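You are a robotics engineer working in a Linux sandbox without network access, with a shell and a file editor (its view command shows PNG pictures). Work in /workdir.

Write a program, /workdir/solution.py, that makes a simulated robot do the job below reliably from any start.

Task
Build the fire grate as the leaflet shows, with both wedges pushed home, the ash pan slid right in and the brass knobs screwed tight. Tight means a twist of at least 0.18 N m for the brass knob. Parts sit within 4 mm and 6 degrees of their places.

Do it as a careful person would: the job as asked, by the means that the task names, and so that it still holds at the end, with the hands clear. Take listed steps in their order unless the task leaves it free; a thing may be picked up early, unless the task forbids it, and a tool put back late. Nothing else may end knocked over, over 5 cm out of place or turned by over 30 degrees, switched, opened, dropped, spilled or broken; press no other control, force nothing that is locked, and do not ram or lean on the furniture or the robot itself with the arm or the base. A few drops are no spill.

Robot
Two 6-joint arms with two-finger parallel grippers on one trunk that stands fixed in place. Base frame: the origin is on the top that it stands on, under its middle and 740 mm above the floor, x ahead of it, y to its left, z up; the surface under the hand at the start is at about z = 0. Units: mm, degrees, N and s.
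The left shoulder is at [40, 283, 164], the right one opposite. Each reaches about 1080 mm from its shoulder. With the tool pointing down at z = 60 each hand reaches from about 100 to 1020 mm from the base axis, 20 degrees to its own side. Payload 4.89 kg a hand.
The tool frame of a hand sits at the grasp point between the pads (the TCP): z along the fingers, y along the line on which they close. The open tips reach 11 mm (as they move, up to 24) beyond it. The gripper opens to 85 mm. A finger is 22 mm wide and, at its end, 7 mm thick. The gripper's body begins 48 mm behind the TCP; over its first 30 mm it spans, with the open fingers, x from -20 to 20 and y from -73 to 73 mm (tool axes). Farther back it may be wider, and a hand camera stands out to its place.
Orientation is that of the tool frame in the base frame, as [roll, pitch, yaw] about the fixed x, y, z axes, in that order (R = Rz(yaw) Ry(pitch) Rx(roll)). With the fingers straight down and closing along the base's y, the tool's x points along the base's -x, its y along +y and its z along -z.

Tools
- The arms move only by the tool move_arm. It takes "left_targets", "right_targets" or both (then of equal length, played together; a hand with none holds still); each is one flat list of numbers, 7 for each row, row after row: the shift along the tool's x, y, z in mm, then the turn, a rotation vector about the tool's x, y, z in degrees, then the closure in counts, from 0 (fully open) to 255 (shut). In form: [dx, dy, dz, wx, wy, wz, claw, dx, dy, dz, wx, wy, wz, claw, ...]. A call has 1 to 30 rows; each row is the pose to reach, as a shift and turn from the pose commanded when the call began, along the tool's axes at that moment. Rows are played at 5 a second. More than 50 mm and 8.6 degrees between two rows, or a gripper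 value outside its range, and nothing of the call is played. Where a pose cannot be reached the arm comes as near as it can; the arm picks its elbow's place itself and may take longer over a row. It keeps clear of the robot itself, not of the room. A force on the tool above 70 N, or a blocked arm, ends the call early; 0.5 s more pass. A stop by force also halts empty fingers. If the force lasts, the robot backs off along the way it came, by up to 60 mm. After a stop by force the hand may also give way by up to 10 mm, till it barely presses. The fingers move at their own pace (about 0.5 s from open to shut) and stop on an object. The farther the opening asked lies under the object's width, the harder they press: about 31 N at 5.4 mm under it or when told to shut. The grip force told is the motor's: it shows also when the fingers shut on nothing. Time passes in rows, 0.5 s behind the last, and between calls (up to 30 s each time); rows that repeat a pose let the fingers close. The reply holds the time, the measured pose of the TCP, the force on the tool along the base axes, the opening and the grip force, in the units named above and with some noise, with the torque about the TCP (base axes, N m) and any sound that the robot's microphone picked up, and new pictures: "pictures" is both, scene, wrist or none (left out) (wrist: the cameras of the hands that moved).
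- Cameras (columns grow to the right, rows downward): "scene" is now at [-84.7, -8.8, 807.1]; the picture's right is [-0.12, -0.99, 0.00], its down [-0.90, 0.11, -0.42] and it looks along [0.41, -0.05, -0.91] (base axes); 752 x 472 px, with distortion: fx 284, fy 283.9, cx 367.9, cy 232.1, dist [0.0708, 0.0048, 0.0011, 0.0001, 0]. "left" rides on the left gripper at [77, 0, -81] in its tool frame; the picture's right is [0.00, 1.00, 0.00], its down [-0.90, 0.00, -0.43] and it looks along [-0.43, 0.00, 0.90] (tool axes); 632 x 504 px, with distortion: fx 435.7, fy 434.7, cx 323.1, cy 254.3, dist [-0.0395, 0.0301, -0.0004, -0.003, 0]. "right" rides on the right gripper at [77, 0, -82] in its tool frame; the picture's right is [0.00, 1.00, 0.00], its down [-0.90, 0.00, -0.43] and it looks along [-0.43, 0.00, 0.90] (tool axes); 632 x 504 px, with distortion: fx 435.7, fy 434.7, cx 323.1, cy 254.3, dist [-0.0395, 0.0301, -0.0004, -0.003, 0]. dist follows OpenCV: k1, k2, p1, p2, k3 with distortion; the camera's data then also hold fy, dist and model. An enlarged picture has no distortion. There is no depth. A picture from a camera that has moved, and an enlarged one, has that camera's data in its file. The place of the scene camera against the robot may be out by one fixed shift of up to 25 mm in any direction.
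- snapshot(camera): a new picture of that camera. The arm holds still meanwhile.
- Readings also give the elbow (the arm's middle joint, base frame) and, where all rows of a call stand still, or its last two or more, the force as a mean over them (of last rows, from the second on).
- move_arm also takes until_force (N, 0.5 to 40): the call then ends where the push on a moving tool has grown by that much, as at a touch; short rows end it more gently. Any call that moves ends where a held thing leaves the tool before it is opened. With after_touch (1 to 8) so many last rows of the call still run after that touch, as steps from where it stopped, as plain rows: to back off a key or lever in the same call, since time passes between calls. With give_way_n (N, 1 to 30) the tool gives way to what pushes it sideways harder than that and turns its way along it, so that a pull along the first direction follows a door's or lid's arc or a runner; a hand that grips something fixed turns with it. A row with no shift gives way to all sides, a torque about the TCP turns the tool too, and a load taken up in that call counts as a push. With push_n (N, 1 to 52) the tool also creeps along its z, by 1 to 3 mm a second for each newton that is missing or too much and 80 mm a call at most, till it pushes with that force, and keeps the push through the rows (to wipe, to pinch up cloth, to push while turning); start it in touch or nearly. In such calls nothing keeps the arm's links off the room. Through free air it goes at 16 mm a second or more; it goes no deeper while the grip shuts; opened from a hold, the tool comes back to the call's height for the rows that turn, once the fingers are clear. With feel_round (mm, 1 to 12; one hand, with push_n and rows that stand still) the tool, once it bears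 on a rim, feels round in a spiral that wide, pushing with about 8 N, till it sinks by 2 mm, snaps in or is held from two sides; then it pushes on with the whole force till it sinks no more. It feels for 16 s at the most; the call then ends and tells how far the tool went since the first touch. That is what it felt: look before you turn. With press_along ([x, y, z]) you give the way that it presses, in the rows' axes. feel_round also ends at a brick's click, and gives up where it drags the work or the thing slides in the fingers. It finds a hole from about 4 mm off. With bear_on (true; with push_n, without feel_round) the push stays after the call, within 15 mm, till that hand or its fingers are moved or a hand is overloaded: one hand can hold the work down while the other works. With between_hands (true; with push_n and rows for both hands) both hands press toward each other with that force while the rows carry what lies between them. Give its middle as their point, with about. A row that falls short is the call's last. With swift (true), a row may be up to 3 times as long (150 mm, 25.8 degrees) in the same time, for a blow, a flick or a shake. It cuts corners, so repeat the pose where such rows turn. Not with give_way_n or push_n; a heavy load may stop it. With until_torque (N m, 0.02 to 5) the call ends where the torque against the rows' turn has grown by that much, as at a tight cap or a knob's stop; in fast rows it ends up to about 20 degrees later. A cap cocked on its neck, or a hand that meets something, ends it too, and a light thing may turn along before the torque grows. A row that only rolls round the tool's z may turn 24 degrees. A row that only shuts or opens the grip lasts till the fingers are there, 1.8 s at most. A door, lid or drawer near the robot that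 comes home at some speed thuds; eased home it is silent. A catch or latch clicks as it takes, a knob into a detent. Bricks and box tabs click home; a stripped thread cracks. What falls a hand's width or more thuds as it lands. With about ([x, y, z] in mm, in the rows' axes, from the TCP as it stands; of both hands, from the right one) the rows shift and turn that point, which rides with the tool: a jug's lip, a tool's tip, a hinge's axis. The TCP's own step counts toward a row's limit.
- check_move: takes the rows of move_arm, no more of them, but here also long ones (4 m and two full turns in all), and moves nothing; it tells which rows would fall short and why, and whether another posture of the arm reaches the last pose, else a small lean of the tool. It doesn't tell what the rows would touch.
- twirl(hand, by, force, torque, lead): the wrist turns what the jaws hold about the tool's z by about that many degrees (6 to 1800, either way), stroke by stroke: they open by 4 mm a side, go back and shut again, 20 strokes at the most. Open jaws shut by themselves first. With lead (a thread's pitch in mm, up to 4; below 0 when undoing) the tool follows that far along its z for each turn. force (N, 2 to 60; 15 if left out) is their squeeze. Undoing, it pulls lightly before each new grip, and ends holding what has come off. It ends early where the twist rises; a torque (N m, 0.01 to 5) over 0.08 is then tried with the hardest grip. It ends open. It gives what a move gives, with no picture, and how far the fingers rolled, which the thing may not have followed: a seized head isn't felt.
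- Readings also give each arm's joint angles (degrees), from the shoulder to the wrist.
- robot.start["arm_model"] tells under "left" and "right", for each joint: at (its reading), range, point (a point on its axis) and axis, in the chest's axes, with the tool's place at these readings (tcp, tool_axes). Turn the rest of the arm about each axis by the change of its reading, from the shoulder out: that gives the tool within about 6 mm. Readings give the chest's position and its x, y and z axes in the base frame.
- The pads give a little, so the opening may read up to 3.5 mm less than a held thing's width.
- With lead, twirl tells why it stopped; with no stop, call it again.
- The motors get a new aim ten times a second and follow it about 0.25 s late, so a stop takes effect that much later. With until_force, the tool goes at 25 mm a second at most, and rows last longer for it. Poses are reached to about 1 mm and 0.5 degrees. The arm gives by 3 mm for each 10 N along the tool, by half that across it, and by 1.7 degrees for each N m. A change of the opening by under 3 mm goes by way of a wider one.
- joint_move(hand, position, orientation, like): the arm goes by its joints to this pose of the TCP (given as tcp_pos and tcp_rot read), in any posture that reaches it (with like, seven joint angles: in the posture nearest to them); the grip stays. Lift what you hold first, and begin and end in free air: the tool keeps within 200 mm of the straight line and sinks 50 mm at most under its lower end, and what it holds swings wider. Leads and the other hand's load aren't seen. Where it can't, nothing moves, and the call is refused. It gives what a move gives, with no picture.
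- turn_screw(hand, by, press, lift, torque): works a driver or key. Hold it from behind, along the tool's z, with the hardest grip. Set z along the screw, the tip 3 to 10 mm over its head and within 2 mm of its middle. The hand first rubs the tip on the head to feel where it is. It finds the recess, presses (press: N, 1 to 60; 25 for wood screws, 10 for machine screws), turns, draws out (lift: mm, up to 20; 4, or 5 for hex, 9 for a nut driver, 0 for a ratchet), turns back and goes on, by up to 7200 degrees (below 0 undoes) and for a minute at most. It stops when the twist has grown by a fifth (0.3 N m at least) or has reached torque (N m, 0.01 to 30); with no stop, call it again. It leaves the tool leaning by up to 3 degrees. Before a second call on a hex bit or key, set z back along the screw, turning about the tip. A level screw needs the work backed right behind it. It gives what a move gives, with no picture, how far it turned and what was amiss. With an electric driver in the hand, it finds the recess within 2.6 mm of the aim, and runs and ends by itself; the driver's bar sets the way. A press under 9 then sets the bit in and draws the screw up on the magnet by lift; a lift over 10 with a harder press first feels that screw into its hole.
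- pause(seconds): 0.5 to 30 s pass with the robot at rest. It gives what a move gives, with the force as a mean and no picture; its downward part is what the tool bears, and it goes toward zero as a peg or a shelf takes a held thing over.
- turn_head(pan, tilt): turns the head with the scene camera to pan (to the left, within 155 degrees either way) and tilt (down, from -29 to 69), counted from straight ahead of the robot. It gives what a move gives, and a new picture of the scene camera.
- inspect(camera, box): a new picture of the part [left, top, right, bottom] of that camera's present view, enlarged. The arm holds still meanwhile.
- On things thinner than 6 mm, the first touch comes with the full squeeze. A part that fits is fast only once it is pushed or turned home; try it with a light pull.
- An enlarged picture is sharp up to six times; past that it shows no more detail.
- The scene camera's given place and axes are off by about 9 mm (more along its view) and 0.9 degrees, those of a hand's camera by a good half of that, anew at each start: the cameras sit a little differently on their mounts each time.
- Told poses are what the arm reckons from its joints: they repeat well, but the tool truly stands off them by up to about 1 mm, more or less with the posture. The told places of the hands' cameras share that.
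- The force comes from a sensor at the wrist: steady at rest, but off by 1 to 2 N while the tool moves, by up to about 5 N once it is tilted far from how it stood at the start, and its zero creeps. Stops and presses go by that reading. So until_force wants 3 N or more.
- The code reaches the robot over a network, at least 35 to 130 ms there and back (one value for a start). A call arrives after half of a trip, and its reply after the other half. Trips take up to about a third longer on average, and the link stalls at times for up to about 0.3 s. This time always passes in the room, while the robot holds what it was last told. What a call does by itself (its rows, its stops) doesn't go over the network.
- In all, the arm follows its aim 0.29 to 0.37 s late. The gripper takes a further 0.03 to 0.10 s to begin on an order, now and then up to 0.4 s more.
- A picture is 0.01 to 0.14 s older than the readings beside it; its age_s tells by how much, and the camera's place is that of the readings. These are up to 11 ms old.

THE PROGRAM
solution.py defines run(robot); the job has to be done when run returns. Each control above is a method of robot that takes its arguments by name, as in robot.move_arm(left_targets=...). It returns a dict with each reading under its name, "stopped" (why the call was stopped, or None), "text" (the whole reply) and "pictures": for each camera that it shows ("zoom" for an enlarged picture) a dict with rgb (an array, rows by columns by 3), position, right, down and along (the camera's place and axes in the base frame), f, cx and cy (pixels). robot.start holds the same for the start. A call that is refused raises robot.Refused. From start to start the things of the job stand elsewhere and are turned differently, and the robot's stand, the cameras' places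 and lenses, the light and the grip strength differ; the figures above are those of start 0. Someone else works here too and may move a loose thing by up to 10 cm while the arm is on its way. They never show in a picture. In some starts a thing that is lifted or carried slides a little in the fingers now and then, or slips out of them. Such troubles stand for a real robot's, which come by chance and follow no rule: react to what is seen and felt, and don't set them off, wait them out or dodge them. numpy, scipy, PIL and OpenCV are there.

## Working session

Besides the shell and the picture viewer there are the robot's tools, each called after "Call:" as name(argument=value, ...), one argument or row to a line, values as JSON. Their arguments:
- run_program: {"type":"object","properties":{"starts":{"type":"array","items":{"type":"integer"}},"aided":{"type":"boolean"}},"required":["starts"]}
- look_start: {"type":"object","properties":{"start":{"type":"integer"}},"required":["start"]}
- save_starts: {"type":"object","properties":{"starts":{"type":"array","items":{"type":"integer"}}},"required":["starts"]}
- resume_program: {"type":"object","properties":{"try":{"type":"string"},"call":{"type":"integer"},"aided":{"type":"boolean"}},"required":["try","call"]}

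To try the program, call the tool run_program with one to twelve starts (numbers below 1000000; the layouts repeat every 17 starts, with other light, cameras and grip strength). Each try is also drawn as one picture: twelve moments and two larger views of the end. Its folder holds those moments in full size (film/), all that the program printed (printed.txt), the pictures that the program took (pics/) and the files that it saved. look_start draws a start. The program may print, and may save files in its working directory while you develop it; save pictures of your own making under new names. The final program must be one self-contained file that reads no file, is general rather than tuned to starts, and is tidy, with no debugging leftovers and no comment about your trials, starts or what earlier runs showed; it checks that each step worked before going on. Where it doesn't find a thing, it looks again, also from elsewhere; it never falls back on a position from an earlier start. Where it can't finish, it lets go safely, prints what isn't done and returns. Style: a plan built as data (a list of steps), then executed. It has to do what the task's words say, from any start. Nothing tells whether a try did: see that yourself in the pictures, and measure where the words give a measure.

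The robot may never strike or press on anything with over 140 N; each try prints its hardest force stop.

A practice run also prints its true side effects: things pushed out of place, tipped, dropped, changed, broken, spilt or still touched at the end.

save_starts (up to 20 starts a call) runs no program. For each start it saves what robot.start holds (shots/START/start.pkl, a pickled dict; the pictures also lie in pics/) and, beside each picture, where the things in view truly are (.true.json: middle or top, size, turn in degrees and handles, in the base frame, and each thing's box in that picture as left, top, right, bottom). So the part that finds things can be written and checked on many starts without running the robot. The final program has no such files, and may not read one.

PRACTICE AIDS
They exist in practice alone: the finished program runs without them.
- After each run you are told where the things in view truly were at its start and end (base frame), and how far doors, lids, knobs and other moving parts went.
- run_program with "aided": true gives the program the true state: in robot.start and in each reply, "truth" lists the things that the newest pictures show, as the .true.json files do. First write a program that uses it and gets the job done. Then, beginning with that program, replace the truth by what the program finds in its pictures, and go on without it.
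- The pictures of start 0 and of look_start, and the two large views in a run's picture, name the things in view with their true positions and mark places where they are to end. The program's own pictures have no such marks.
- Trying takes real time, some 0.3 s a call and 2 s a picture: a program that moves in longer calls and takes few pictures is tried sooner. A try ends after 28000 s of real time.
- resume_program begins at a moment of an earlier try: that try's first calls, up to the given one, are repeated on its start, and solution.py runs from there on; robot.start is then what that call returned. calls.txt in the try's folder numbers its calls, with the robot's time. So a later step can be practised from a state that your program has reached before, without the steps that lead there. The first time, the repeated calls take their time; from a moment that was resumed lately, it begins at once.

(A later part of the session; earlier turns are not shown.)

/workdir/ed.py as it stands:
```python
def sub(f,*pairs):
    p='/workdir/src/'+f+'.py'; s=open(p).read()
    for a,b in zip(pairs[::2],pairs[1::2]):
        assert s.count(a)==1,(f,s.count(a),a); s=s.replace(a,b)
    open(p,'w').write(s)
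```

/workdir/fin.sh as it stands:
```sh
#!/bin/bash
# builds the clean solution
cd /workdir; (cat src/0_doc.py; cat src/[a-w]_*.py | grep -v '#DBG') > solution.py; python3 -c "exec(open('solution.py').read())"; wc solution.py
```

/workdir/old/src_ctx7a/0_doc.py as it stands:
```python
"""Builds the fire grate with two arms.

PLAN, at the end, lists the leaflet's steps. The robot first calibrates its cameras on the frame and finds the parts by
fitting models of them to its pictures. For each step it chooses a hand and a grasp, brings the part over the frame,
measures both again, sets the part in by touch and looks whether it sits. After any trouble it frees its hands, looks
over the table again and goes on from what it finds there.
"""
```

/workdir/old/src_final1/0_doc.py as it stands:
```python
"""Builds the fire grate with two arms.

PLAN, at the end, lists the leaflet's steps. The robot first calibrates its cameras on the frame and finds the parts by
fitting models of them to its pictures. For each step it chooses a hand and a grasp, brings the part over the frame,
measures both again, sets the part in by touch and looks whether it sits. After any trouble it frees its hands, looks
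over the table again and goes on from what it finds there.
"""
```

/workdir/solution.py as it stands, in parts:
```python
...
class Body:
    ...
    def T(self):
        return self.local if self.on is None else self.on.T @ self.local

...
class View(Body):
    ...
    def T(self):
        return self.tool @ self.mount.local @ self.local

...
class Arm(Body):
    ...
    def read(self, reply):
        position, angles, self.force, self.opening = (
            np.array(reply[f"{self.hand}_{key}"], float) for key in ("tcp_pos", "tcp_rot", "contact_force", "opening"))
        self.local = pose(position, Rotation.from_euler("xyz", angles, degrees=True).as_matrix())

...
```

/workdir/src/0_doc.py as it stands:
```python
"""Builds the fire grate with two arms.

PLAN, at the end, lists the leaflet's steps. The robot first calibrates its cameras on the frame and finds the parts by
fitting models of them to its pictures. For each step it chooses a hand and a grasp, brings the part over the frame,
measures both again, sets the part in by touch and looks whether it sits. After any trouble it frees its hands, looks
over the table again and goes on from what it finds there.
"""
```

```bash
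cd /workdir; python3 - <<'E'
from ed import sub
sub('i_hands','''            elif arm.T[2, 3] < 70 or''','''            if arm.T[2, 3] < 70 or''')
E
./fin.sh; awk 'length>120' solution.py; grep -n "DBG\|truth\|pickle\|open(" solution.py; python3 -m pyflakes solution.py 2>&1 | head; python3 - <<'E'
import ast,re,collections
s=open('solution.py').read(); t=ast.parse(s)
words=collections.Counter(re.findall(r'[A-Za-z_]\w*',s))
for n in ast.walk(t):
    if isinstance(n,(ast.FunctionDef,ast.ClassDef)) and words[n.name]<2: print('unused def',n.name)
    if isinstance(n,ast.FunctionDef):
        st={x.id for x in ast.walk(n) if isinstance(x,ast.Name) and isinstance(x.ctx,ast.Store)}|{a.arg for a in n.args.args}; ld={x.id for x in ast.walk(n) if isinstance(x,ast.Name) and isinstance(x.ctx,ast.Load)}
        if st-ld-{'_','self'}: print(n.name,st-ld-{'_','self'})
for n in t.body:
    if isinstance(n,ast.Assign):
        for x in ast.walk(n.targets[0]):
            if isinstance(x,ast.Name) and words[x.id]<2: print('unused const',x.id)
    if isinstance(n,(ast.Import,ast.ImportFrom)):
        for a in n.names:
            if words[a.asname or a.name]<2: print('unused import',a.name)
E
cp solution.py old/solution_final2.py; rm -rf old/src_final2; cp -r src old/src_final2
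```

```text
  2313  14428 117844 solution.py
python3.13: No module named pyflakes
unused def run
find {'chart'}
```

Call:
run_program(
  starts=[119,120,121,122,123,124,125,126,127,128,129,130],
)

```text
start 119: the program ran to its end; ended at 1398 s after 588 calls; force stops 0; side effects: none; picture: runs/030_start119/film.png
truly, at the start (base frame, mm): grate frame middle [371.0, 14.0, 44.0], turned 89.0 degrees; grate bar middle [270.0, 440.0, 20.0], turned -8.0 degrees; grate bar middle [49.0, 177.0, 20.0], turned -97.0 degrees; grate bar middle [418.0, 313.0, 20.0], turned 84.0 degrees; grate bar middle [233.0, 321.0, 20.0], turned 7.0 degrees; grate bar middle [252.0, 275.0, 20.0], turned 5.0 degrees; grate bar middle [294.0, 207.0, 20.0], turned 2.0 degrees; grate bar middle [285.0, 172.0, 20.0], turned 0.0 degrees; flat keeper middle [318.0, -391.0, 4.0], turned 99.0 degrees; bright wedge middle [486.0, -166.0, 9.0], turned -20.0 degrees; front post middle [445.0, -356.0, 69.0], turned -90.0 degrees; bright wedge middle [389.0, -322.0, 9.0], turned -78.0 degrees; front post middle [445.0, -414.0, 69.0], turned -90.0 degrees; plain rail middle [173.0, -18.0, 6.0], turned -91.0 degrees; twisted rail middle [132.0, -250.0, 6.0], turned 14.0 degrees; arched fireback middle [515.0, -310.0, 54.0], turned -90.0 degrees
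truly, at the end (base frame, mm): grate frame middle [371.0, 14.0, 44.0], turned 89.0 degrees; grate bar middle [367.0, 76.0, 63.0], turned 179.0 degrees; grate bar middle [366.0, 14.0, 63.0], turned -1.0 degrees; grate bar middle [364.0, -79.0, 63.0], turned -1.0 degrees; grate bar middle [365.0, -17.0, 63.0], turned -1.0 degrees; grate bar middle [364.0, -48.0, 63.0], turned -1.0 degrees; grate bar middle [369.0, 107.0, 63.0], turned -1.0 degrees; grate bar middle [367.0, 45.0, 63.0], turned -1.0 degrees; flat keeper middle [366.0, 14.0, 62.0], turned 89.0 degrees; bright wedge middle [370.0, 137.0, 75.0], turned 88.0 degrees; front post middle [460.0, -110.0, 83.0], turned -95.0 degrees; bright wedge middle [364.0, -109.0, 75.0], turned -91.0 degrees; front post middle [466.0, 134.0, 83.0], turned -95.0 degrees; plain rail middle [463.0, 12.0, 86.0], turned -91.0 degrees; twisted rail middle [463.0, 12.0, 132.0], turned 89.0 degrees; arched fireback middle [273.0, 17.0, 86.0], turned 89.0 degrees
bar 1: 0.4 mm from its place
bar 7: 0.3 mm from its place
bar 2: 0.3 mm from its place
bar 6: 0.5 mm from its place
bar 3: 0.2 mm from its place
bar 5: 0.3 mm from its place
bar 4: 0.4 mm from its place
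keeper: 0.3 mm from its place
left wedge in: 2.8 mm from its place
left wedge home: 2.8 mm from its place
right wedge in: 2.2 mm from its place
right wedge home: 3.2 mm from its place
fireback: 0.4 mm from its place
ash pan in: 47.2 mm from its place
ash pan home: 1.0 mm from its place
left post: 0.4 mm from its place
right post: 0.2 mm from its place
plain rail: 0.7 mm from its place
twisted rail: 0.1 mm from its place
left knob in: 4.4 mm from its place
left knob home: 0.3 mm from its place
right knob in: 4.1 mm from its place
right knob home: 0.2 mm from its place
The grate is built.

start 120: the program ran to its end; ended at 1506 s after 591 calls; force stops 0; side effects: none; picture: runs/030_start120/film.png
truly, at the start (base frame, mm): grate frame middle [354.0, 19.0, 44.0], turned -101.0 degrees; grate bar middle [251.0, 471.0, 20.0], turned 163.0 degrees; grate bar middle [261.0, 396.0, 20.0], turned -7.0 degrees; grate bar middle [232.0, 329.0, 20.0], turned 3.0 degrees; grate bar middle [134.0, 288.0, 20.0], turned -3.0 degrees; grate bar middle [200.0, 252.0, 20.0], turned -3.0 degrees; grate bar middle [154.0, 204.0, 20.0], turned -3.0 degrees; grate bar middle [146.0, 30.0, 20.0], turned 124.0 degrees; flat keeper middle [265.0, -320.0, 4.0], turned -90.0 degrees; bright wedge middle [317.0, -221.0, 9.0], turned 125.0 degrees; front post middle [395.0, -356.0, 69.0], turned -90.0 degrees; bright wedge middle [336.0, -316.0, 9.0], turned 124.0 degrees; front post middle [395.0, -414.0, 69.0], turned -90.0 degrees; plain rail middle [205.0, -315.0, 6.0], turned 92.0 degrees; twisted rail middle [105.0, -226.0, 6.0], turned -107.0 degrees; arched fireback middle [465.0, -310.0, 54.0], turned -90.0 degrees
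truly, at the end (base frame, mm): grate frame middle [354.0, 19.0, 44.0], turned -101.0 degrees; grate bar middle [347.0, -42.0, 63.0], turned 169.0 degrees; grate bar middle [342.0, -74.0, 63.0], turned -11.0 degrees; grate bar middle [376.0, 110.0, 63.0], turned -11.0 degrees; grate bar middle [359.0, 18.0, 63.0], turned -11.0 degrees; grate bar middle [364.0, 48.0, 63.0], turned -10.0 degrees; grate bar middle [371.0, 80.0, 63.0], turned -11.0 degrees; grate bar middle [354.0, -13.0, 63.0], turned 169.0 degrees; flat keeper middle [359.0, 18.0, 62.0], turned -100.0 degrees; bright wedge middle [382.0, 139.0, 75.0], turned 80.0 degrees; front post middle [241.0, -84.0, 83.0], turned -104.0 degrees; bright wedge middle [336.0, -103.0, 75.0], turned -101.0 degrees; front post middle [286.0, 156.0, 83.0], turned -14.0 degrees; plain rail middle [264.0, 36.0, 86.0], turned -101.0 degrees; twisted rail middle [264.0, 37.0, 132.0], turned -100.0 degrees; arched fireback middle [450.0, 2.0, 86.0], turned -101.0 degrees
bar 1: 0.3 mm from its place
bar 7: 0.1 mm from its place
bar 2: 0.2 mm from its place
bar 6: 0.6 mm from its place
bar 3: 0.4 mm from its place
bar 5: 0.5 mm from its place
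bar 4: 0.5 mm from its place
keeper: 0.8 mm from its place
left wedge in: 2.7 mm from its place
left wedge home: 2.8 mm from its place
right wedge in: 2.4 mm from its place
right wedge home: 2.4 mm from its place
fireback: 0.8 mm from its place
ash pan in: 46.7 mm from its place
ash pan home: 1.7 mm from its place
left post: 0.5 mm from its place
right post: 0.4 mm from its place
plain rail: 0.4 mm from its place
twisted rail: 0.5 mm from its place
left knob in: 4.3 mm from its place
left knob home: 0.4 mm from its place
right knob in: 4.1 mm from its place
right knob home: 0.5 mm from its place
The grate is built.

start 121: the program ran to its end; ended at 1658 s after 647 calls; force stops 0; side effects: none; picture: runs/030_start121/film.png
truly, at the start (base frame, mm): grate frame middle [395.0, 59.0, 44.0], turned -89.0 degrees; grate bar middle [70.0, 199.0, 20.0], turned 89.0 degrees; grate bar middle [322.0, 561.0, 20.0], turned 7.0 degrees; grate bar middle [198.0, 408.0, 20.0], turned 126.0 degrees; grate bar middle [287.0, 258.0, 20.0], turned -12.0 degrees; grate bar middle [173.0, 119.0, 20.0], turned 138.0 degrees; grate bar middle [156.0, 10.0, 20.0], turned 174.0 degrees; flat keeper middle [429.0, -464.0, 4.0], turned -178.0 degrees; bright wedge middle [367.0, -183.0, 9.0], turned 123.0 degrees; front post middle [445.0, -306.0, 69.0], turned -90.0 degrees; bright wedge middle [364.0, -284.0, 9.0], turned -65.0 degrees; front post middle [445.0, -364.0, 69.0], turned -90.0 degrees; plain rail middle [250.0, -297.0, 6.0], turned -73.0 degrees; twisted rail middle [112.0, -190.0, 6.0], turned 78.0 degrees; arched fireback middle [515.0, -260.0, 54.0], turned -90.0 degrees; ash pan middle [515.0, 415.0, 14.0], turned -84.0 degrees
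truly, at the end (base frame, mm): grate frame middle [395.0, 59.0, 44.0], turned -89.0 degrees; grate bar middle [400.0, 90.0, 63.0], turned -179.0 degrees; grate bar middle [401.0, 59.0, 63.0], turned 1.0 degrees; grate bar middle [399.0, 152.0, 63.0], turned -179.0 degrees; grate bar middle [401.0, 27.0, 63.0], turned -179.0 degrees; grate bar middle [402.0, -35.0, 63.0], turned 1.0 degrees; grate bar middle [399.0, 121.0, 63.0], turned -179.0 degrees; grate bar middle [402.0, -4.0, 63.0], turned -179.0 degrees; flat keeper middle [401.0, 59.0, 62.0], turned -89.0 degrees; bright wedge middle [399.0, 182.0, 75.0], turned 91.0 degrees; front post middle [305.0, -65.0, 83.0], turned -92.0 degrees; bright wedge middle [402.0, -64.0, 75.0], turned -89.0 degrees; front post middle [302.0, 180.0, 83.0], turned -2.0 degrees; plain rail middle [303.0, 57.0, 86.0], turned -89.0 degrees; twisted rail middle [303.0, 58.0, 132.0], turned -89.0 degrees; arched fireback middle [493.0, 60.0, 86.0], turned -89.0 degrees
bar 1: 0.2 mm from its place
bar 7: 0.3 mm from its place
bar 2: 0.2 mm from its place
bar 6: 0.5 mm from its place
bar 3: 0.4 mm from its place
bar 5: 0.3 mm from its place
Trouble: the bar did not come up (stopped in row 13 (left hand): the held thing left the tool; the commanded pose is now the measured one)
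bar 4: 0.4 mm from its place
keeper: 0.3 mm from its place
left wedge in: 2.6 mm from its place
left wedge home: 2.7 mm from its place
right wedge in: 1.6 mm from its place
right wedge home: 2.5 mm from its place
fireback: 0.1 mm from its place
ash pan in: 49.5 mm from its place
ash pan home: 1.1 mm from its place
left post: 0.3 mm from its place
right post: 0.1 mm from its place
plain rail: 0.6 mm from its place
twisted rail: 1.0 mm from its place
left knob in: 4.5 mm from its place
left knob home: 0.3 mm from its place
right knob in: 4.4 mm from its place
right knob home: 0.2 mm from its place
The grate is built.

start 122: the program ran to its end; ended at 1486 s after 590 calls; force stops 0; side effects: none; picture: runs/030_start122/film.png
truly, at the start (base frame, mm): grate frame middle [409.0, -27.0, 44.0], turned -87.0 degrees; grate bar middle [293.0, 332.0, 20.0], turned -2.0 degrees; grate bar middle [118.0, 264.0, 20.0], turned -178.0 degrees; grate bar middle [284.0, 422.0, 20.0], turned 146.0 degrees; grate bar middle [323.0, 250.0, 20.0], turned -9.0 degrees; grate bar middle [224.0, -28.0, 20.0], turned -61.0 degrees; grate bar middle [263.0, 175.0, 20.0], turned 12.0 degrees; grate bar middle [126.0, 85.0, 20.0], turned 166.0 degrees; flat keeper middle [302.0, -384.0, 4.0], turned -89.0 degrees; bright wedge middle [421.0, -286.0, 9.0], turned 88.0 degrees; front post middle [445.0, -406.0, 69.0], turned -90.0 degrees; bright wedge middle [389.0, -378.0, 9.0], turned 137.0 degrees; front post middle [445.0, -464.0, 69.0], turned -90.0 degrees; plain rail middle [199.0, -363.0, 6.0], turned -82.0 degrees; twisted rail middle [76.0, -221.0, 6.0], turned -95.0 degrees; arched fireback middle [515.0, -360.0, 54.0], turned -90.0 degrees
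truly, at the end (base frame, mm): grate frame middle [409.0, -27.0, 44.0], turned -87.0 degrees; grate bar middle [409.0, 66.0, 63.0], turned -177.0 degrees; grate bar middle [414.0, -27.0, 63.0], turned -177.0 degrees; grate bar middle [416.0, -58.0, 63.0], turned -177.0 degrees; grate bar middle [411.0, 35.0, 63.0], turned 3.0 degrees; grate bar middle [417.0, -89.0, 63.0], turned 3.0 degrees; grate bar middle [419.0, -120.0, 63.0], turned 3.0 degrees; grate bar middle [412.0, 4.0, 63.0], turned -177.0 degrees; flat keeper middle [414.0, -27.0, 62.0], turned -87.0 degrees; bright wedge middle [421.0, -151.0, 75.0], turned -87.0 degrees; front post middle [324.0, -154.0, 83.0], turned 180.0 degrees; bright wedge middle [408.0, 96.0, 75.0], turned 93.0 degrees; front post middle [311.0, 90.0, 83.0], turned -91.0 degrees; plain rail middle [318.0, -32.0, 86.0], turned -87.0 degrees; twisted rail middle [317.0, -31.0, 132.0], turned 93.0 degrees; arched fireback middle [507.0, -22.0, 86.0], turned -87.0 degrees
bar 1: 0.4 mm from its place
bar 7: 0.3 mm from its place
bar 2: 0.1 mm from its place
bar 6: 0.2 mm from its place
bar 3: 0.4 mm from its place
bar 5: 0.5 mm from its place
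bar 4: 0.2 mm from its place
keeper: 0.4 mm from its place
left wedge in: 2.4 mm from its place
left wedge home: 2.4 mm from its place
right wedge in: 2.1 mm from its place
right wedge home: 2.1 mm from its place
fireback: 0.1 mm from its place
ash pan in: 45.0 mm from its place
ash pan home: 1.8 mm from its place
left post: 0.3 mm from its place
right post: 0.4 mm from its place
plain rail: 0.3 mm from its place
twisted rail: 0.4 mm from its place
left knob in: 4.7 mm from its place
left knob home: 0.3 mm from its place
right knob in: 4.4 mm from its place
right knob home: 0.2 mm from its place
The grate is built.

start 123: the program ran to its end; ended at 1676 s after 652 calls; force stops 0; side effects: none; picture: runs/030_start123/film.png
truly, at the start (base frame, mm): grate frame middle [323.0, -69.0, 44.0], turned 9.0 degrees; grate bar middle [95.0, 303.0, 20.0], turned -178.0 degrees; grate bar middle [232.0, 124.0, 20.0], turned 176.0 degrees; grate bar middle [222.0, 255.0, 20.0], turned 2.0 degrees; grate bar middle [287.0, 211.0, 20.0], turned 7.0 degrees; grate bar middle [266.0, 172.0, 20.0], turned -1.0 degrees; grate bar middle [462.0, 138.0, 20.0], turned 17.0 degrees; flat keeper middle [317.0, -488.0, 4.0], turned 98.0 degrees; bright wedge middle [346.0, -294.0, 9.0], turned -113.0 degrees; front post middle [445.0, -406.0, 69.0], turned -90.0 degrees; bright wedge middle [397.0, -382.0, 9.0], turned -97.0 degrees; front post middle [445.0, -464.0, 69.0], turned -90.0 degrees; plain rail middle [260.0, -370.0, 6.0], turned -90.0 degrees; twisted rail middle [185.0, -382.0, 6.0], turned -85.0 degrees; arched fireback middle [515.0, -360.0, 54.0], turned -90.0 degrees; ash pan middle [519.0, 317.0, 14.0], turned 129.0 degrees
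truly, at the end (base frame, mm): grate frame middle [323.0, -69.0, 44.0], turned 9.0 degrees; grate bar middle [291.0, -68.0, 63.0], turned 99.0 degrees; grate bar middle [354.0, -59.0, 63.0], turned 99.0 degrees; grate bar middle [230.0, -78.0, 63.0], turned -81.0 degrees; grate bar middle [384.0, -55.0, 63.0], turned -81.0 degrees; grate bar middle [261.0, -73.0, 63.0], turned -81.0 degrees; grate bar middle [415.0, -49.0, 63.0], turned -81.0 degrees; grate bar middle [323.0, -63.0, 63.0], turned 99.0 degrees; flat keeper middle [322.0, -63.0, 62.0], turned -172.0 degrees; bright wedge middle [201.0, -82.0, 75.0], turned -171.0 degrees; front post middle [217.0, -178.0, 83.0], turned 5.0 degrees; bright wedge middle [445.0, -45.0, 75.0], turned 9.0 degrees; front post middle [458.0, -141.0, 83.0], turned 5.0 degrees; plain rail middle [337.0, -160.0, 86.0], turned 9.0 degrees; twisted rail middle [337.0, -160.0, 132.0], turned -171.0 degrees; arched fireback middle [309.0, 29.0, 86.0], turned 9.0 degrees
Trouble: the bar did not come up (stopped in row 13 (right hand): the held thing left the tool; the commanded pose is now the measured one)
bar 1: 0.3 mm from its place
bar 7: 0.3 mm from its place
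bar 2: 0.4 mm from its place
bar 6: 0.3 mm from its place
bar 3: 0.4 mm from its place
bar 5: 0.4 mm from its place
bar 4: 0.3 mm from its place
keeper: 0.1 mm from its place
left wedge in: 2.5 mm from its place
left wedge home: 2.6 mm from its place
right wedge in: 2.5 mm from its place
right wedge home: 2.4 mm from its place
fireback: 0.5 mm from its place
ash pan in: 46.2 mm from its place
ash pan home: 0.9 mm from its place
left post: 0.4 mm from its place
right post: 0.3 mm from its place
plain rail: 0.9 mm from its place
twisted rail: 0.7 mm from its place
left knob in: 4.3 mm from its place
left knob home: 0.2 mm from its place
right knob in: 4.4 mm from its place
right knob home: 0.3 mm from its place
The grate is built.

start 124: the program ran to its end; ended at 1514 s after 594 calls; force stops 0; side effects: none; picture: runs/030_start124/film.png
truly, at the start (base frame, mm): grate frame middle [364.0, 57.0, 44.0], turned -89.0 degrees; grate bar middle [337.0, 514.0, 20.0], turned -163.0 degrees; grate bar middle [240.0, 453.0, 20.0], turned -2.0 degrees; grate bar middle [333.0, 384.0, 20.0], turned 26.0 degrees; grate bar middle [136.0, 70.0, 20.0], turned -63.0 degrees; grate bar middle [280.0, 312.0, 20.0], turned 3.0 degrees; grate bar middle [109.0, 207.0, 20.0], turned -1.0 degrees; grate bar middle [440.0, 332.0, 20.0], turned -93.0 degrees; flat keeper middle [262.0, -246.0, 4.0], turned -91.0 degrees; bright wedge middle [314.0, -138.0, 9.0], turned -122.0 degrees; front post middle [395.0, -306.0, 69.0], turned -90.0 degrees; bright wedge middle [312.0, -341.0, 9.0], turned 112.0 degrees; front post middle [395.0, -364.0, 69.0], turned -90.0 degrees; plain rail middle [215.0, -229.0, 6.0], turned 91.0 degrees; twisted rail middle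 [144.0, -264.0, 6.0], turned -91.0 degrees; arched fireback middle [465.0, -260.0, 54.0], turned -90.0 degrees
truly, at the end (base frame, mm): grate frame middle [364.0, 57.0, 44.0], turned -89.0 degrees; grate bar middle [368.0, 150.0, 63.0], turned -179.0 degrees; grate bar middle [369.0, 88.0, 63.0], turned 1.0 degrees; grate bar middle [372.0, -36.0, 63.0], turned 1.0 degrees; grate bar middle [371.0, 26.0, 63.0], turned 1.0 degrees; grate bar middle [371.0, -5.0, 63.0], turned 1.0 degrees; grate bar middle [370.0, 57.0, 63.0], turned 1.0 degrees; grate bar middle [368.0, 119.0, 63.0], turned -179.0 degrees; flat keeper middle [370.0, 57.0, 62.0], turned -89.0 degrees; bright wedge middle [367.0, 180.0, 75.0], turned 91.0 degrees; front post middle [275.0, -67.0, 83.0], turned -92.0 degrees; bright wedge middle [372.0, -66.0, 75.0], turned -89.0 degrees; front post middle [270.0, 177.0, 83.0], turned -3.0 degrees; plain rail middle [272.0, 55.0, 86.0], turned -89.0 degrees; twisted rail middle [273.0, 55.0, 132.0], turned -89.0 degrees; arched fireback middle [462.0, 59.0, 86.0], turned -89.0 degrees
bar 1: 0.4 mm from its place
bar 7: 0.1 mm from its place
bar 2: 0.4 mm from its place
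bar 6: 0.2 mm from its place
bar 3: 0.1 mm from its place
bar 5: 0.4 mm from its place
bar 4: 0.1 mm from its place
keeper: 0.7 mm from its place
left wedge in: 3.0 mm from its place
left wedge home: 3.0 mm from its place
right wedge in: 2.8 mm from its place
right wedge home: 2.6 mm from its place
fireback: 0.5 mm from its place
ash pan in: 47.1 mm from its place
ash pan home: 1.6 mm from its place
left post: 0.4 mm from its place
right post: 0.4 mm from its place
plain rail: 0.7 mm from its place
twisted rail: 0.9 mm from its place
left knob in: 4.3 mm from its place
left knob home: 0.4 mm from its place
right knob in: 4.8 mm from its place
right knob home: 0.5 mm from its place
The grate is built.

start 125: the program ran to its end; ended at 1786 s after 671 calls; force stops 0; side effects: none; picture: runs/030_start125/film.png
truly, at the start (base frame, mm): grate frame middle [300.0, 67.0, 44.0], turned -3.0 degrees; grate bar middle [286.0, 535.0, 20.0], turned 0.0 degrees; grate bar middle [227.0, 483.0, 20.0], turned 7.0 degrees; grate bar middle [244.0, 347.0, 20.0], turned -31.0 degrees; grate bar middle [350.0, 341.0, 20.0], turned -82.0 degrees; grate bar middle [87.0, 258.0, 20.0], turned 50.0 degrees; grate bar middle [291.0, 222.0, 20.0], turned -180.0 degrees; flat keeper middle [254.0, -205.0, 4.0], turned -83.0 degrees; bright wedge middle [346.0, -158.0, 9.0], turned 29.0 degrees; front post middle [395.0, -256.0, 69.0], turned -90.0 degrees; bright wedge middle [326.0, -324.0, 9.0], turned -38.0 degrees; front post middle [395.0, -314.0, 69.0], turned -90.0 degrees; plain rail middle [44.0, -279.0, 6.0], turned -172.0 degrees; twisted rail middle [91.0, 4.0, 6.0], turned 91.0 degrees; arched fireback middle [465.0, -210.0, 54.0], turned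 -90.0 degrees; ash pan middle [554.0, 443.0, 14.0], turned 114.0 degrees
truly, at the end (base frame, mm): grate frame middle [301.0, 67.0, 44.0], turned -3.0 degrees; grate bar middle [208.0, 78.0, 63.0], turned -93.0 degrees; grate bar middle [270.0, 74.0, 63.0], turned -94.0 degrees; grate bar middle [363.0, 68.0, 63.0], turned -93.0 degrees; grate bar middle [301.0, 72.0, 63.0], turned -93.0 degrees; grate bar middle [238.0, 76.0, 63.0], turned -93.0 degrees; grate bar middle [332.0, 70.0, 63.0], turned 87.0 degrees; grate bar middle [394.0, 67.0, 63.0], turned 87.0 degrees; flat keeper middle [301.0, 71.0, 62.0], turned -3.0 degrees; bright wedge middle [178.0, 80.0, 75.0], turned 176.0 degrees; front post middle [417.0, -32.0, 83.0], turned -7.0 degrees; bright wedge middle [424.0, 64.0, 75.0], turned -4.0 degrees; front post middle [173.0, -18.0, 83.0], turned -7.0 degrees; plain rail middle [295.0, -25.0, 86.0], turned -3.0 degrees; twisted rail middle [295.0, -25.0, 132.0], turned -3.0 degrees; arched fireback middle [307.0, 165.0, 86.0], turned -4.0 degrees
bar 1: 0.5 mm from its place
bar 7: 0.5 mm from its place
bar 2: 0.4 mm from its place
Trouble: the bar did not come up (stopped in row 10 (left hand): the held thing left the tool; the commanded pose is now the measured one)
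bar 6: 0.3 mm from its place
bar 3: 0.5 mm from its place
bar 5: 0.2 mm from its place
bar 4: 0.7 mm from its place
keeper: 0.7 mm from its place
left wedge in: 2.7 mm from its place
left wedge home: 2.7 mm from its place
right wedge in: 2.6 mm from its place
right wedge home: 2.5 mm from its place
fireback: 0.7 mm from its place
ash pan in: 54.3 mm from its place
ash pan home: 1.1 mm from its place
left post: 0.2 mm from its place
right post: 0.4 mm from its place
plain rail: 0.5 mm from its place
twisted rail: 0.9 mm from its place
left knob in: 4.2 mm from its place
left knob home: 0.4 mm from its place
right knob in: 4.7 mm from its place
right knob home: 0.3 mm from its place
The grate is built.

start 126: the program ran to its end; ended at 1735 s after 668 calls; force stops 0; side effects: none; picture: runs/030_start126/film.png
truly, at the start (base frame, mm): grate frame middle [407.0, -47.0, 44.0], turned -96.0 degrees; grate bar middle [233.0, 395.0, 20.0], turned -179.0 degrees; grate bar middle [136.0, 44.0, 20.0], turned -123.0 degrees; grate bar middle [249.0, 331.0, 20.0], turned -20.0 degrees; grate bar middle [113.0, 215.0, 20.0], turned -146.0 degrees; grate bar middle [399.0, 470.0, 20.0], turned 17.0 degrees; grate bar middle [314.0, 150.0, 20.0], turned 0.0 degrees; grate bar middle [285.0, 122.0, 20.0], turned 0.0 degrees; flat keeper middle [310.0, -371.0, 4.0], turned -90.0 degrees; bright wedge middle [384.0, -237.0, 9.0], turned -32.0 degrees; front post middle [445.0, -406.0, 69.0], turned -90.0 degrees; bright wedge middle [438.0, -306.0, 9.0], turned -120.0 degrees; front post middle [445.0, -464.0, 69.0], turned -90.0 degrees; plain rail middle [247.0, -417.0, 6.0], turned -86.0 degrees; twisted rail middle [147.0, -228.0, 6.0],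 turned 74.0 degrees; arched fireback middle [515.0, -360.0, 54.0], turned -90.0 degrees
truly, at the end (base frame, mm): grate frame middle [407.0, -47.0, 44.0], turned -96.0 degrees; grate bar middle [419.0, 14.0, 63.0], turned -6.0 degrees; grate bar middle [403.0, -140.0, 63.0], turned 174.0 degrees; grate bar middle [421.0, 45.0, 63.0], turned -6.0 degrees; grate bar middle [409.0, -79.0, 63.0], turned 174.0 degrees; grate bar middle [412.0, -48.0, 63.0], turned -6.0 degrees; grate bar middle [406.0, -110.0, 63.0], turned -6.0 degrees; grate bar middle [415.0, -17.0, 63.0], turned -6.0 degrees; flat keeper middle [413.0, -48.0, 62.0], turned -96.0 degrees; bright wedge middle [426.0, 74.0, 75.0], turned 84.0 degrees; front post middle [303.0, -159.0, 83.0], turned -99.0 degrees; bright wedge middle [399.0, -171.0, 75.0], turned -96.0 degrees; front post middle [329.0, 84.0, 83.0], turned -100.0 degrees; plain rail middle [315.0, -38.0, 86.0], turned -96.0 degrees; twisted rail middle [316.0, -37.0, 132.0], turned 84.0 degrees; arched fireback middle [505.0, -57.0, 86.0], turned -96.0 degrees
bar 1: 0.7 mm from its place
bar 7: 0.6 mm from its place
bar 2: 0.6 mm from its place
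bar 6: 0.1 mm from its place
bar 3: 0.2 mm from its place
Trouble: the bar did not come up (stopped in row 9 (right hand): the held thing left the tool; the commanded pose is now the measured one)
Trouble: the right arm ended 146 mm short (stopped in row 11 (right hand): the held thing left the tool; the commanded pose is now the measured one)
bar 5: 0.2 mm from its place
bar 4: 0.3 mm from its place
keeper: 0.7 mm from its place
left wedge in: 2.9 mm from its place
left wedge home: 2.9 mm from its place
right wedge in: 3.3 mm from its place
right wedge home: 2.3 mm from its place
fireback: 0.7 mm from its place
ash pan in: 46.7 mm from its place
ash pan home: 1.1 mm from its place
left post: 0.4 mm from its place
right post: 0.2 mm from its place
plain rail: 0.9 mm from its place
twisted rail: 0.6 mm from its place
left knob in: 4.3 mm from its place
left knob home: 0.4 mm from its place
right knob in: 4.2 mm from its place
right knob home: 0.5 mm from its place
The grate is built.

start 127: the program ran to its end; ended at 1500 s after 624 calls; force stops 0; side effects: none; picture: runs/030_start127/film.png
truly, at the start (base frame, mm): grate frame middle [380.0, 52.0, 44.0], turned -84.0 degrees; grate bar middle [430.0, 532.0, 20.0], turned 177.0 degrees; grate bar middle [263.0, 273.0, 20.0], turned -13.0 degrees; grate bar middle [331.0, 381.0, 20.0], turned -7.0 degrees; grate bar middle [336.0, 449.0, 20.0], turned -3.0 degrees; grate bar middle [123.0, 167.0, 20.0], turned 47.0 degrees; grate bar middle [285.0, 222.0, 20.0], turned 0.0 degrees; flat keeper middle [299.0, -280.0, 4.0], turned -85.0 degrees; bright wedge middle [392.0, -158.0, 9.0], turned -65.0 degrees; front post middle [445.0, -306.0, 69.0], turned -90.0 degrees; bright wedge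 middle [380.0, -265.0, 9.0], turned 96.0 degrees; front post middle [445.0, -364.0, 69.0], turned -90.0 degrees; plain rail middle [158.0, -397.0, 6.0], turned -91.0 degrees; twisted rail middle [176.0, -83.0, 6.0], turned 104.0 degrees; arched fireback middle [515.0, -260.0, 54.0], turned -90.0 degrees; ash pan middle [564.0, 366.0, 14.0], turned 157.0 degrees
truly, at the end (base frame, mm): grate frame middle [380.0, 52.0, 44.0], turned -84.0 degrees; grate bar middle [384.0, 53.0, 63.0], turned 5.0 degrees; grate bar middle [382.0, 84.0, 63.0], turned 6.0 degrees; grate bar middle [394.0, -40.0, 63.0], turned 5.0 degrees; grate bar middle [379.0, 115.0, 63.0], turned 6.0 degrees; grate bar middle [391.0, -9.0, 63.0], turned -175.0 degrees; grate bar middle [376.0, 146.0, 63.0], turned 6.0 degrees; grate bar middle [388.0, 22.0, 63.0], turned 6.0 degrees; flat keeper middle [385.0, 53.0, 62.0], turned -84.0 degrees; bright wedge middle [373.0, 175.0, 75.0], turned 95.0 degrees; front post middle [300.0, -78.0, 83.0], turned -88.0 degrees; bright wedge middle [397.0, -70.0, 75.0], turned -85.0 degrees; front post middle [277.0, 165.0, 83.0], turned 4.0 degrees; plain rail middle [288.0, 43.0, 86.0], turned 95.0 degrees; twisted rail middle [289.0, 44.0, 132.0], turned 95.0 degrees; arched fireback middle [477.0, 62.0, 86.0], turned -84.0 degrees
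bar 1: 0.3 mm from its place
bar 7: 0.2 mm from its place
bar 2: 0.3 mm from its place
bar 6: 0.1 mm from its place
bar 3: 0.3 mm from its place
bar 5: 0.2 mm from its place
bar 4: 0.6 mm from its place
keeper: 0.6 mm from its place
left wedge in: 2.1 mm from its place
left wedge home: 3.0 mm from its place
right wedge in: 1.2 mm from its place
right wedge home: 2.4 mm from its place
fireback: 0.1 mm from its place
ash pan in: 47.2 mm from its place
ash pan home: 1.0 mm from its place
left post: 0.4 mm from its place
right post: 0.4 mm from its place
plain rail: 0.8 mm from its place
twisted rail: 0.7 mm from its place
left knob in: 4.4 mm from its place
left knob home: 0.3 mm from its place
right knob in: 4.4 mm from its place
right knob home: 0.3 mm from its place
The grate is built.

start 128: the program ran to its end; ended at 1613 s after 640 calls; force stops 0; side effects: none; picture: runs/030_start128/film.png
truly, at the start (base frame, mm): grate frame middle [378.0, 42.0, 44.0], turned -90.0 degrees; grate bar middle [308.0, 417.0, 20.0], turned 56.0 degrees; grate bar middle [159.0, 244.0, 20.0], turned -83.0 degrees; grate bar middle [415.0, 373.0, 20.0], turned -110.0 degrees; grate bar middle [274.0, 319.0, 20.0], turned -3.0 degrees; grate bar middle [310.0, 255.0, 20.0], turned 4.0 degrees; grate bar middle [311.0, 212.0, 20.0], turned 8.0 degrees; flat keeper middle [303.0, -282.0, 4.0], turned -92.0 degrees; bright wedge middle [358.0, -211.0, 9.0], turned 86.0 degrees; front post middle [445.0, -306.0, 69.0], turned -90.0 degrees; bright wedge middle [373.0, -333.0, 9.0], turned 3.0 degrees; front post middle [445.0, -364.0, 69.0], turned -90.0 degrees; plain rail middle [101.0, -183.0, 6.0], turned 63.0 degrees; twisted rail middle [234.0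, -96.0, 6.0], turned 94.0 degrees; arched fireback middle [515.0, -260.0, 54.0], turned -90.0 degrees; ash pan middle [592.0, 437.0, 14.0], turned 55.0 degrees
truly, at the end (base frame, mm): grate frame middle [378.0, 42.0, 44.0], turned -90.0 degrees; grate bar middle [384.0, 42.0, 63.0], turned -180.0 degrees; grate bar middle [383.0, 103.0, 63.0], turned 0.0 degrees; grate bar middle [384.0, 72.0, 63.0], turned 0.0 degrees; grate bar middle [383.0, -52.0, 63.0], turned 180.0 degrees; grate bar middle [383.0, -20.0, 63.0], turned 0.0 degrees; grate bar middle [384.0, 135.0, 63.0], turned 0.0 degrees; grate bar middle [383.0, 11.0, 63.0], turned 0.0 degrees; flat keeper middle [383.0, 42.0, 62.0], turned -90.0 degrees; bright wedge middle [384.0, 165.0, 75.0], turned 90.0 degrees; front post middle [286.0, -80.0, 83.0], turned -93.0 degrees; bright wedge middle [383.0, -82.0, 75.0], turned -90.0 degrees; front post middle [287.0, 164.0, 83.0], turned -3.0 degrees; plain rail middle [286.0, 42.0, 86.0], turned -90.0 degrees; twisted rail middle [286.0, 41.0, 132.0], turned 90.0 degrees; arched fireback middle [476.0, 41.0, 86.0], turned -90.0 degrees
bar 1: 0.2 mm from its place
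Trouble: the left arm ended 285 mm short (stopped in row 9 (left hand): the held thing left the tool; the commanded pose is now the measured one)
bar 7: 0.2 mm from its place
bar 2: 0.3 mm from its place
bar 6: 0.4 mm from its place
bar 3: 0.4 mm from its place
bar 5: 0.2 mm from its place
bar 4: 0.3 mm from its place
keeper: 0.3 mm from its place
left wedge in: 2.2 mm from its place
left wedge home: 2.2 mm from its place
right wedge in: 2.3 mm from its place
right wedge home: 2.3 mm from its place
fireback: 0.5 mm from its place
Trouble: the pan did not come up (stopped in row 13 (left hand): the held thing left the tool; the commanded pose is now the measured one)
ash pan in: 47.1 mm from its place
ash pan home: 1.3 mm from its place
left post: 0.3 mm from its place
right post: 0.4 mm from its place
plain rail: 0.5 mm from its place
twisted rail: 0.4 mm from its place
left knob in: 4.5 mm from its place
left knob home: 0.7 mm from its place
right knob in: 4.6 mm from its place
right knob home: 0.4 mm from its place
The grate is built.

start 129: the program ran to its end; ended at 1378 s after 562 calls; force stops 0; side effects: none; picture: runs/030_start129/film.png
truly, at the start (base frame, mm): grate frame middle [400.0, 72.0, 44.0], turned -91.0 degrees; grate bar middle [311.0, 527.0, 20.0], turned 135.0 degrees; grate bar middle [292.0, 419.0, 20.0], turned -11.0 degrees; grate bar middle [492.0, 233.0, 20.0], turned 179.0 degrees; grate bar middle [237.0, 245.0, 20.0], turned -97.0 degrees; grate bar middle [425.0, 389.0, 20.0], turned 88.0 degrees; grate bar middle [138.0, 16.0, 20.0], turned 167.0 degrees; grate bar middle [114.0, 252.0, 20.0], turned 54.0 degrees; flat keeper middle [390.0, -375.0, 4.0], turned 86.0 degrees; bright wedge middle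 [467.0, -178.0, 9.0], turned -125.0 degrees; front post middle [445.0, -306.0, 69.0], turned -90.0 degrees; bright wedge middle [218.0, -265.0, 9.0], turned 96.0 degrees; front post middle [445.0, -364.0, 69.0], turned -90.0 degrees; plain rail middle [295.0, -270.0, 6.0], turned -91.0 degrees; twisted rail middle [153.0, -169.0, 6.0], turned -78.0 degrees; arched fireback middle [515.0, -260.0, 54.0], turned -90.0 degrees
truly, at the end (base frame, mm): grate frame middle [400.0, 72.0, 44.0], turned -91.0 degrees; grate bar middle [407.0, 165.0, 63.0], turned 179.0 degrees; grate bar middle [406.0, 134.0, 63.0], turned -1.0 degrees; grate bar middle [404.0, 40.0, 63.0], turned 179.0 degrees; grate bar middle [404.0, 9.0, 63.0], turned 179.0 degrees; grate bar middle [404.0, -22.0, 63.0], turned -1.0 degrees; grate bar middle [405.0, 103.0, 63.0], turned 179.0 degrees; grate bar middle [405.0, 71.0, 63.0], turned 179.0 degrees; flat keeper middle [405.0, 72.0, 62.0], turned 89.0 degrees; bright wedge middle [403.0, -52.0, 75.0], turned -91.0 degrees; front post middle [307.0, -49.0, 83.0], turned -94.0 degrees; bright wedge middle [406.0, 195.0, 75.0], turned 89.0 degrees; front post middle [309.0, 195.0, 83.0], turned -4.0 degrees; plain rail middle [308.0, 73.0, 86.0], turned -91.0 degrees; twisted rail middle [309.0, 73.0, 132.0], turned -91.0 degrees; arched fireback middle [498.0, 71.0, 86.0], turned -91.0 degrees
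bar 1: 0.6 mm from its place
bar 7: 0.3 mm from its place
bar 2: 0.2 mm from its place
bar 6: 0.2 mm from its place
bar 3: 0.4 mm from its place
bar 5: 0.5 mm from its place
bar 4: 0.5 mm from its place
keeper: 1.0 mm from its place
left wedge in: 2.0 mm from its place
left wedge home: 2.0 mm from its place
right wedge in: 2.3 mm from its place
right wedge home: 2.2 mm from its place
fireback: 0.5 mm from its place
ash pan in: 49.0 mm from its place
ash pan home: 1.0 mm from its place
left post: 0.4 mm from its place
right post: 0.2 mm from its place
plain rail: 0.6 mm from its place
twisted rail: 0.5 mm from its place
left knob in: 4.3 mm from its place
left knob home: 0.3 mm from its place
right knob in: 4.4 mm from its place
right knob home: 0.3 mm from its place
The grate is built.

start 130: the program ran to its end; ended at 1908 s after 771 calls; force stops 0; side effects: none; picture: runs/030_start130/film.png
truly, at the start (base frame, mm): grate frame middle [370.0, -49.0, 44.0], turned -90.0 degrees; grate bar middle [298.0, 253.0, 20.0], turned 175.0 degrees; grate bar middle [380.0, 478.0, 20.0], turned 20.0 degrees; grate bar middle [301.0, 293.0, 20.0], turned 1.0 degrees; grate bar middle [144.0, 41.0, 20.0], turned -60.0 degrees; grate bar middle [287.0, 158.0, 20.0], turned 0.0 degrees; grate bar middle [228.0, 366.0, 20.0], turned 23.0 degrees; grate bar middle [225.0, 43.0, 20.0], turned -96.0 degrees; flat keeper middle [306.0, -374.0, 4.0], turned -89.0 degrees; bright wedge middle [389.0, -219.0, 9.0], turned -156.0 degrees; front post middle [445.0, -406.0, 69.0], turned -90.0 degrees; bright wedge middle [390.0, -379.0, 9.0], turned -95.0 degrees; front post middle [445.0, -464.0, 69.0], turned -90.0 degrees; plain rail middle [260.0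, -370.0, 6.0], turned -90.0 degrees; twisted rail middle [178.0, -389.0, 6.0], turned -103.0 degrees; arched fireback middle [515.0, -360.0, 54.0], turned -90.0 degrees
truly, at the end (base frame, mm): grate frame middle [370.0, -49.0, 44.0], turned -90.0 degrees; grate bar middle [376.0, -49.0, 63.0], turned 0.0 degrees; grate bar middle [376.0, -81.0, 63.0], turned 0.0 degrees; grate bar middle [375.0, 43.0, 63.0], turned 0.0 degrees; grate bar middle [376.0, -112.0, 63.0], turned 0.0 degrees; grate bar middle [376.0, -143.0, 63.0], turned 0.0 degrees; grate bar middle [375.0, -18.0, 63.0], turned 0.0 degrees; grate bar middle [375.0, 12.0, 63.0], turned 0.0 degrees; flat keeper middle [375.0, -49.0, 62.0], turned -90.0 degrees; bright wedge middle [375.0, 74.0, 75.0], turned 90.0 degrees; front post middle [278.0, 72.0, 83.0], turned 86.0 degrees; bright wedge middle [376.0, -173.0, 75.0], turned -90.0 degrees; front post middle [278.0, -172.0, 83.0], turned -94.0 degrees; plain rail middle [278.0, -49.0, 86.0], turned 90.0 degrees; twisted rail middle [278.0, -50.0, 132.0], turned 90.0 degrees; arched fireback middle [468.0, -50.0, 86.0], turned -90.0 degrees
Trouble: the bar did not come up (stopped in row 12 (left hand): the held thing left the tool; the commanded pose is now the measured one)
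bar 1: 0.4 mm from its place
bar 7: 0.3 mm from its place
bar 2: 0.5 mm from its place
bar 6: 0.9 mm from its place
bar 3: 0.1 mm from its place
bar 5: 0.4 mm from its place
bar 4: 0.5 mm from its place
keeper: 1.0 mm from its place
left wedge in: 2.9 mm from its place
left wedge home: 2.7 mm from its place
right wedge in: 2.6 mm from its place
right wedge home: 2.5 mm from its place
fireback: 0.8 mm from its place
ash pan in: 47.0 mm from its place
ash pan home: 1.1 mm from its place
Trouble: the right arm ended 11 mm short (no stop was told)
Trouble: the post is not where it was
Trouble: the post did not come up (stopped in row 13 (right hand): the held thing left the tool; the commanded pose is now the measured one)
left post: 0.4 mm from its place
right post: 0.3 mm from its place
Trouble: the left arm ended 199 mm short (stopped in row 8 (left hand): the held thing left the tool; the commanded pose is now the measured one)
plain rail: 0.2 mm from its place
twisted rail: 1.1 mm from its place
left knob in: 4.2 mm from its place
left knob home: 0.6 mm from its place
right knob in: 4.3 mm from its place
right knob home: 0.3 mm from its place
The grate is built.
```

```bash
cd /workdir; cat > endpics.py <<'E'
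import sys,glob,os,cv2,numpy as np,json
runs=sorted(glob.glob(f'runs/{sys.argv[1]}_*')); ims=[]
for r in runs:
    F=sorted(glob.glob(r+'/pics/*_zoom.png'),key=lambda f:int(os.path.basename(f).split('_')[0]))
    im=cv2.imread(F[-1]); h,w=im.shape[:2]; im=cv2.resize(im[:,w//2-int(h*.62):w//2+int(h*.62)],(496,400)); im=(255*(im/255.)**.7).astype(np.uint8)
    cv2.putText(im,r.split('start')[1]+' '+os.path.basename(F[-1])[:3],(5,22),0,.8,(0,0,255),2); ims.append(im)
while len(ims)%4: ims.append(ims[0]*0)
cv2.imwrite('v/a.png',np.vstack([np.hstack(ims[i:i+4]) for i in range(0,len(ims),4)]))
E
python3 endpics.py 030; ls runs/030_start130/pics/*.png | wc -l; ls runs/030_start130/pics/ | grep png | sort -n | tail -12 | tr '\n' ' '; ls runs/030_start130/film
```

```text
242
802_zoom.png 803_zoom.png 814_right.png 815_zoom.png 816_zoom.png 820_zoom.png 822_right.png 824_right.png 827_right.png 831_left.png 833_left.png 835_zoom.png 00_0s.png
01_56s.png
02_95s.png
03_178s.png
04_284s.png
05_455s.png
06_627s.png
07_865s.png
08_1078s.png
09_1330s.png
10_1567s.png
11_1908s.png
```

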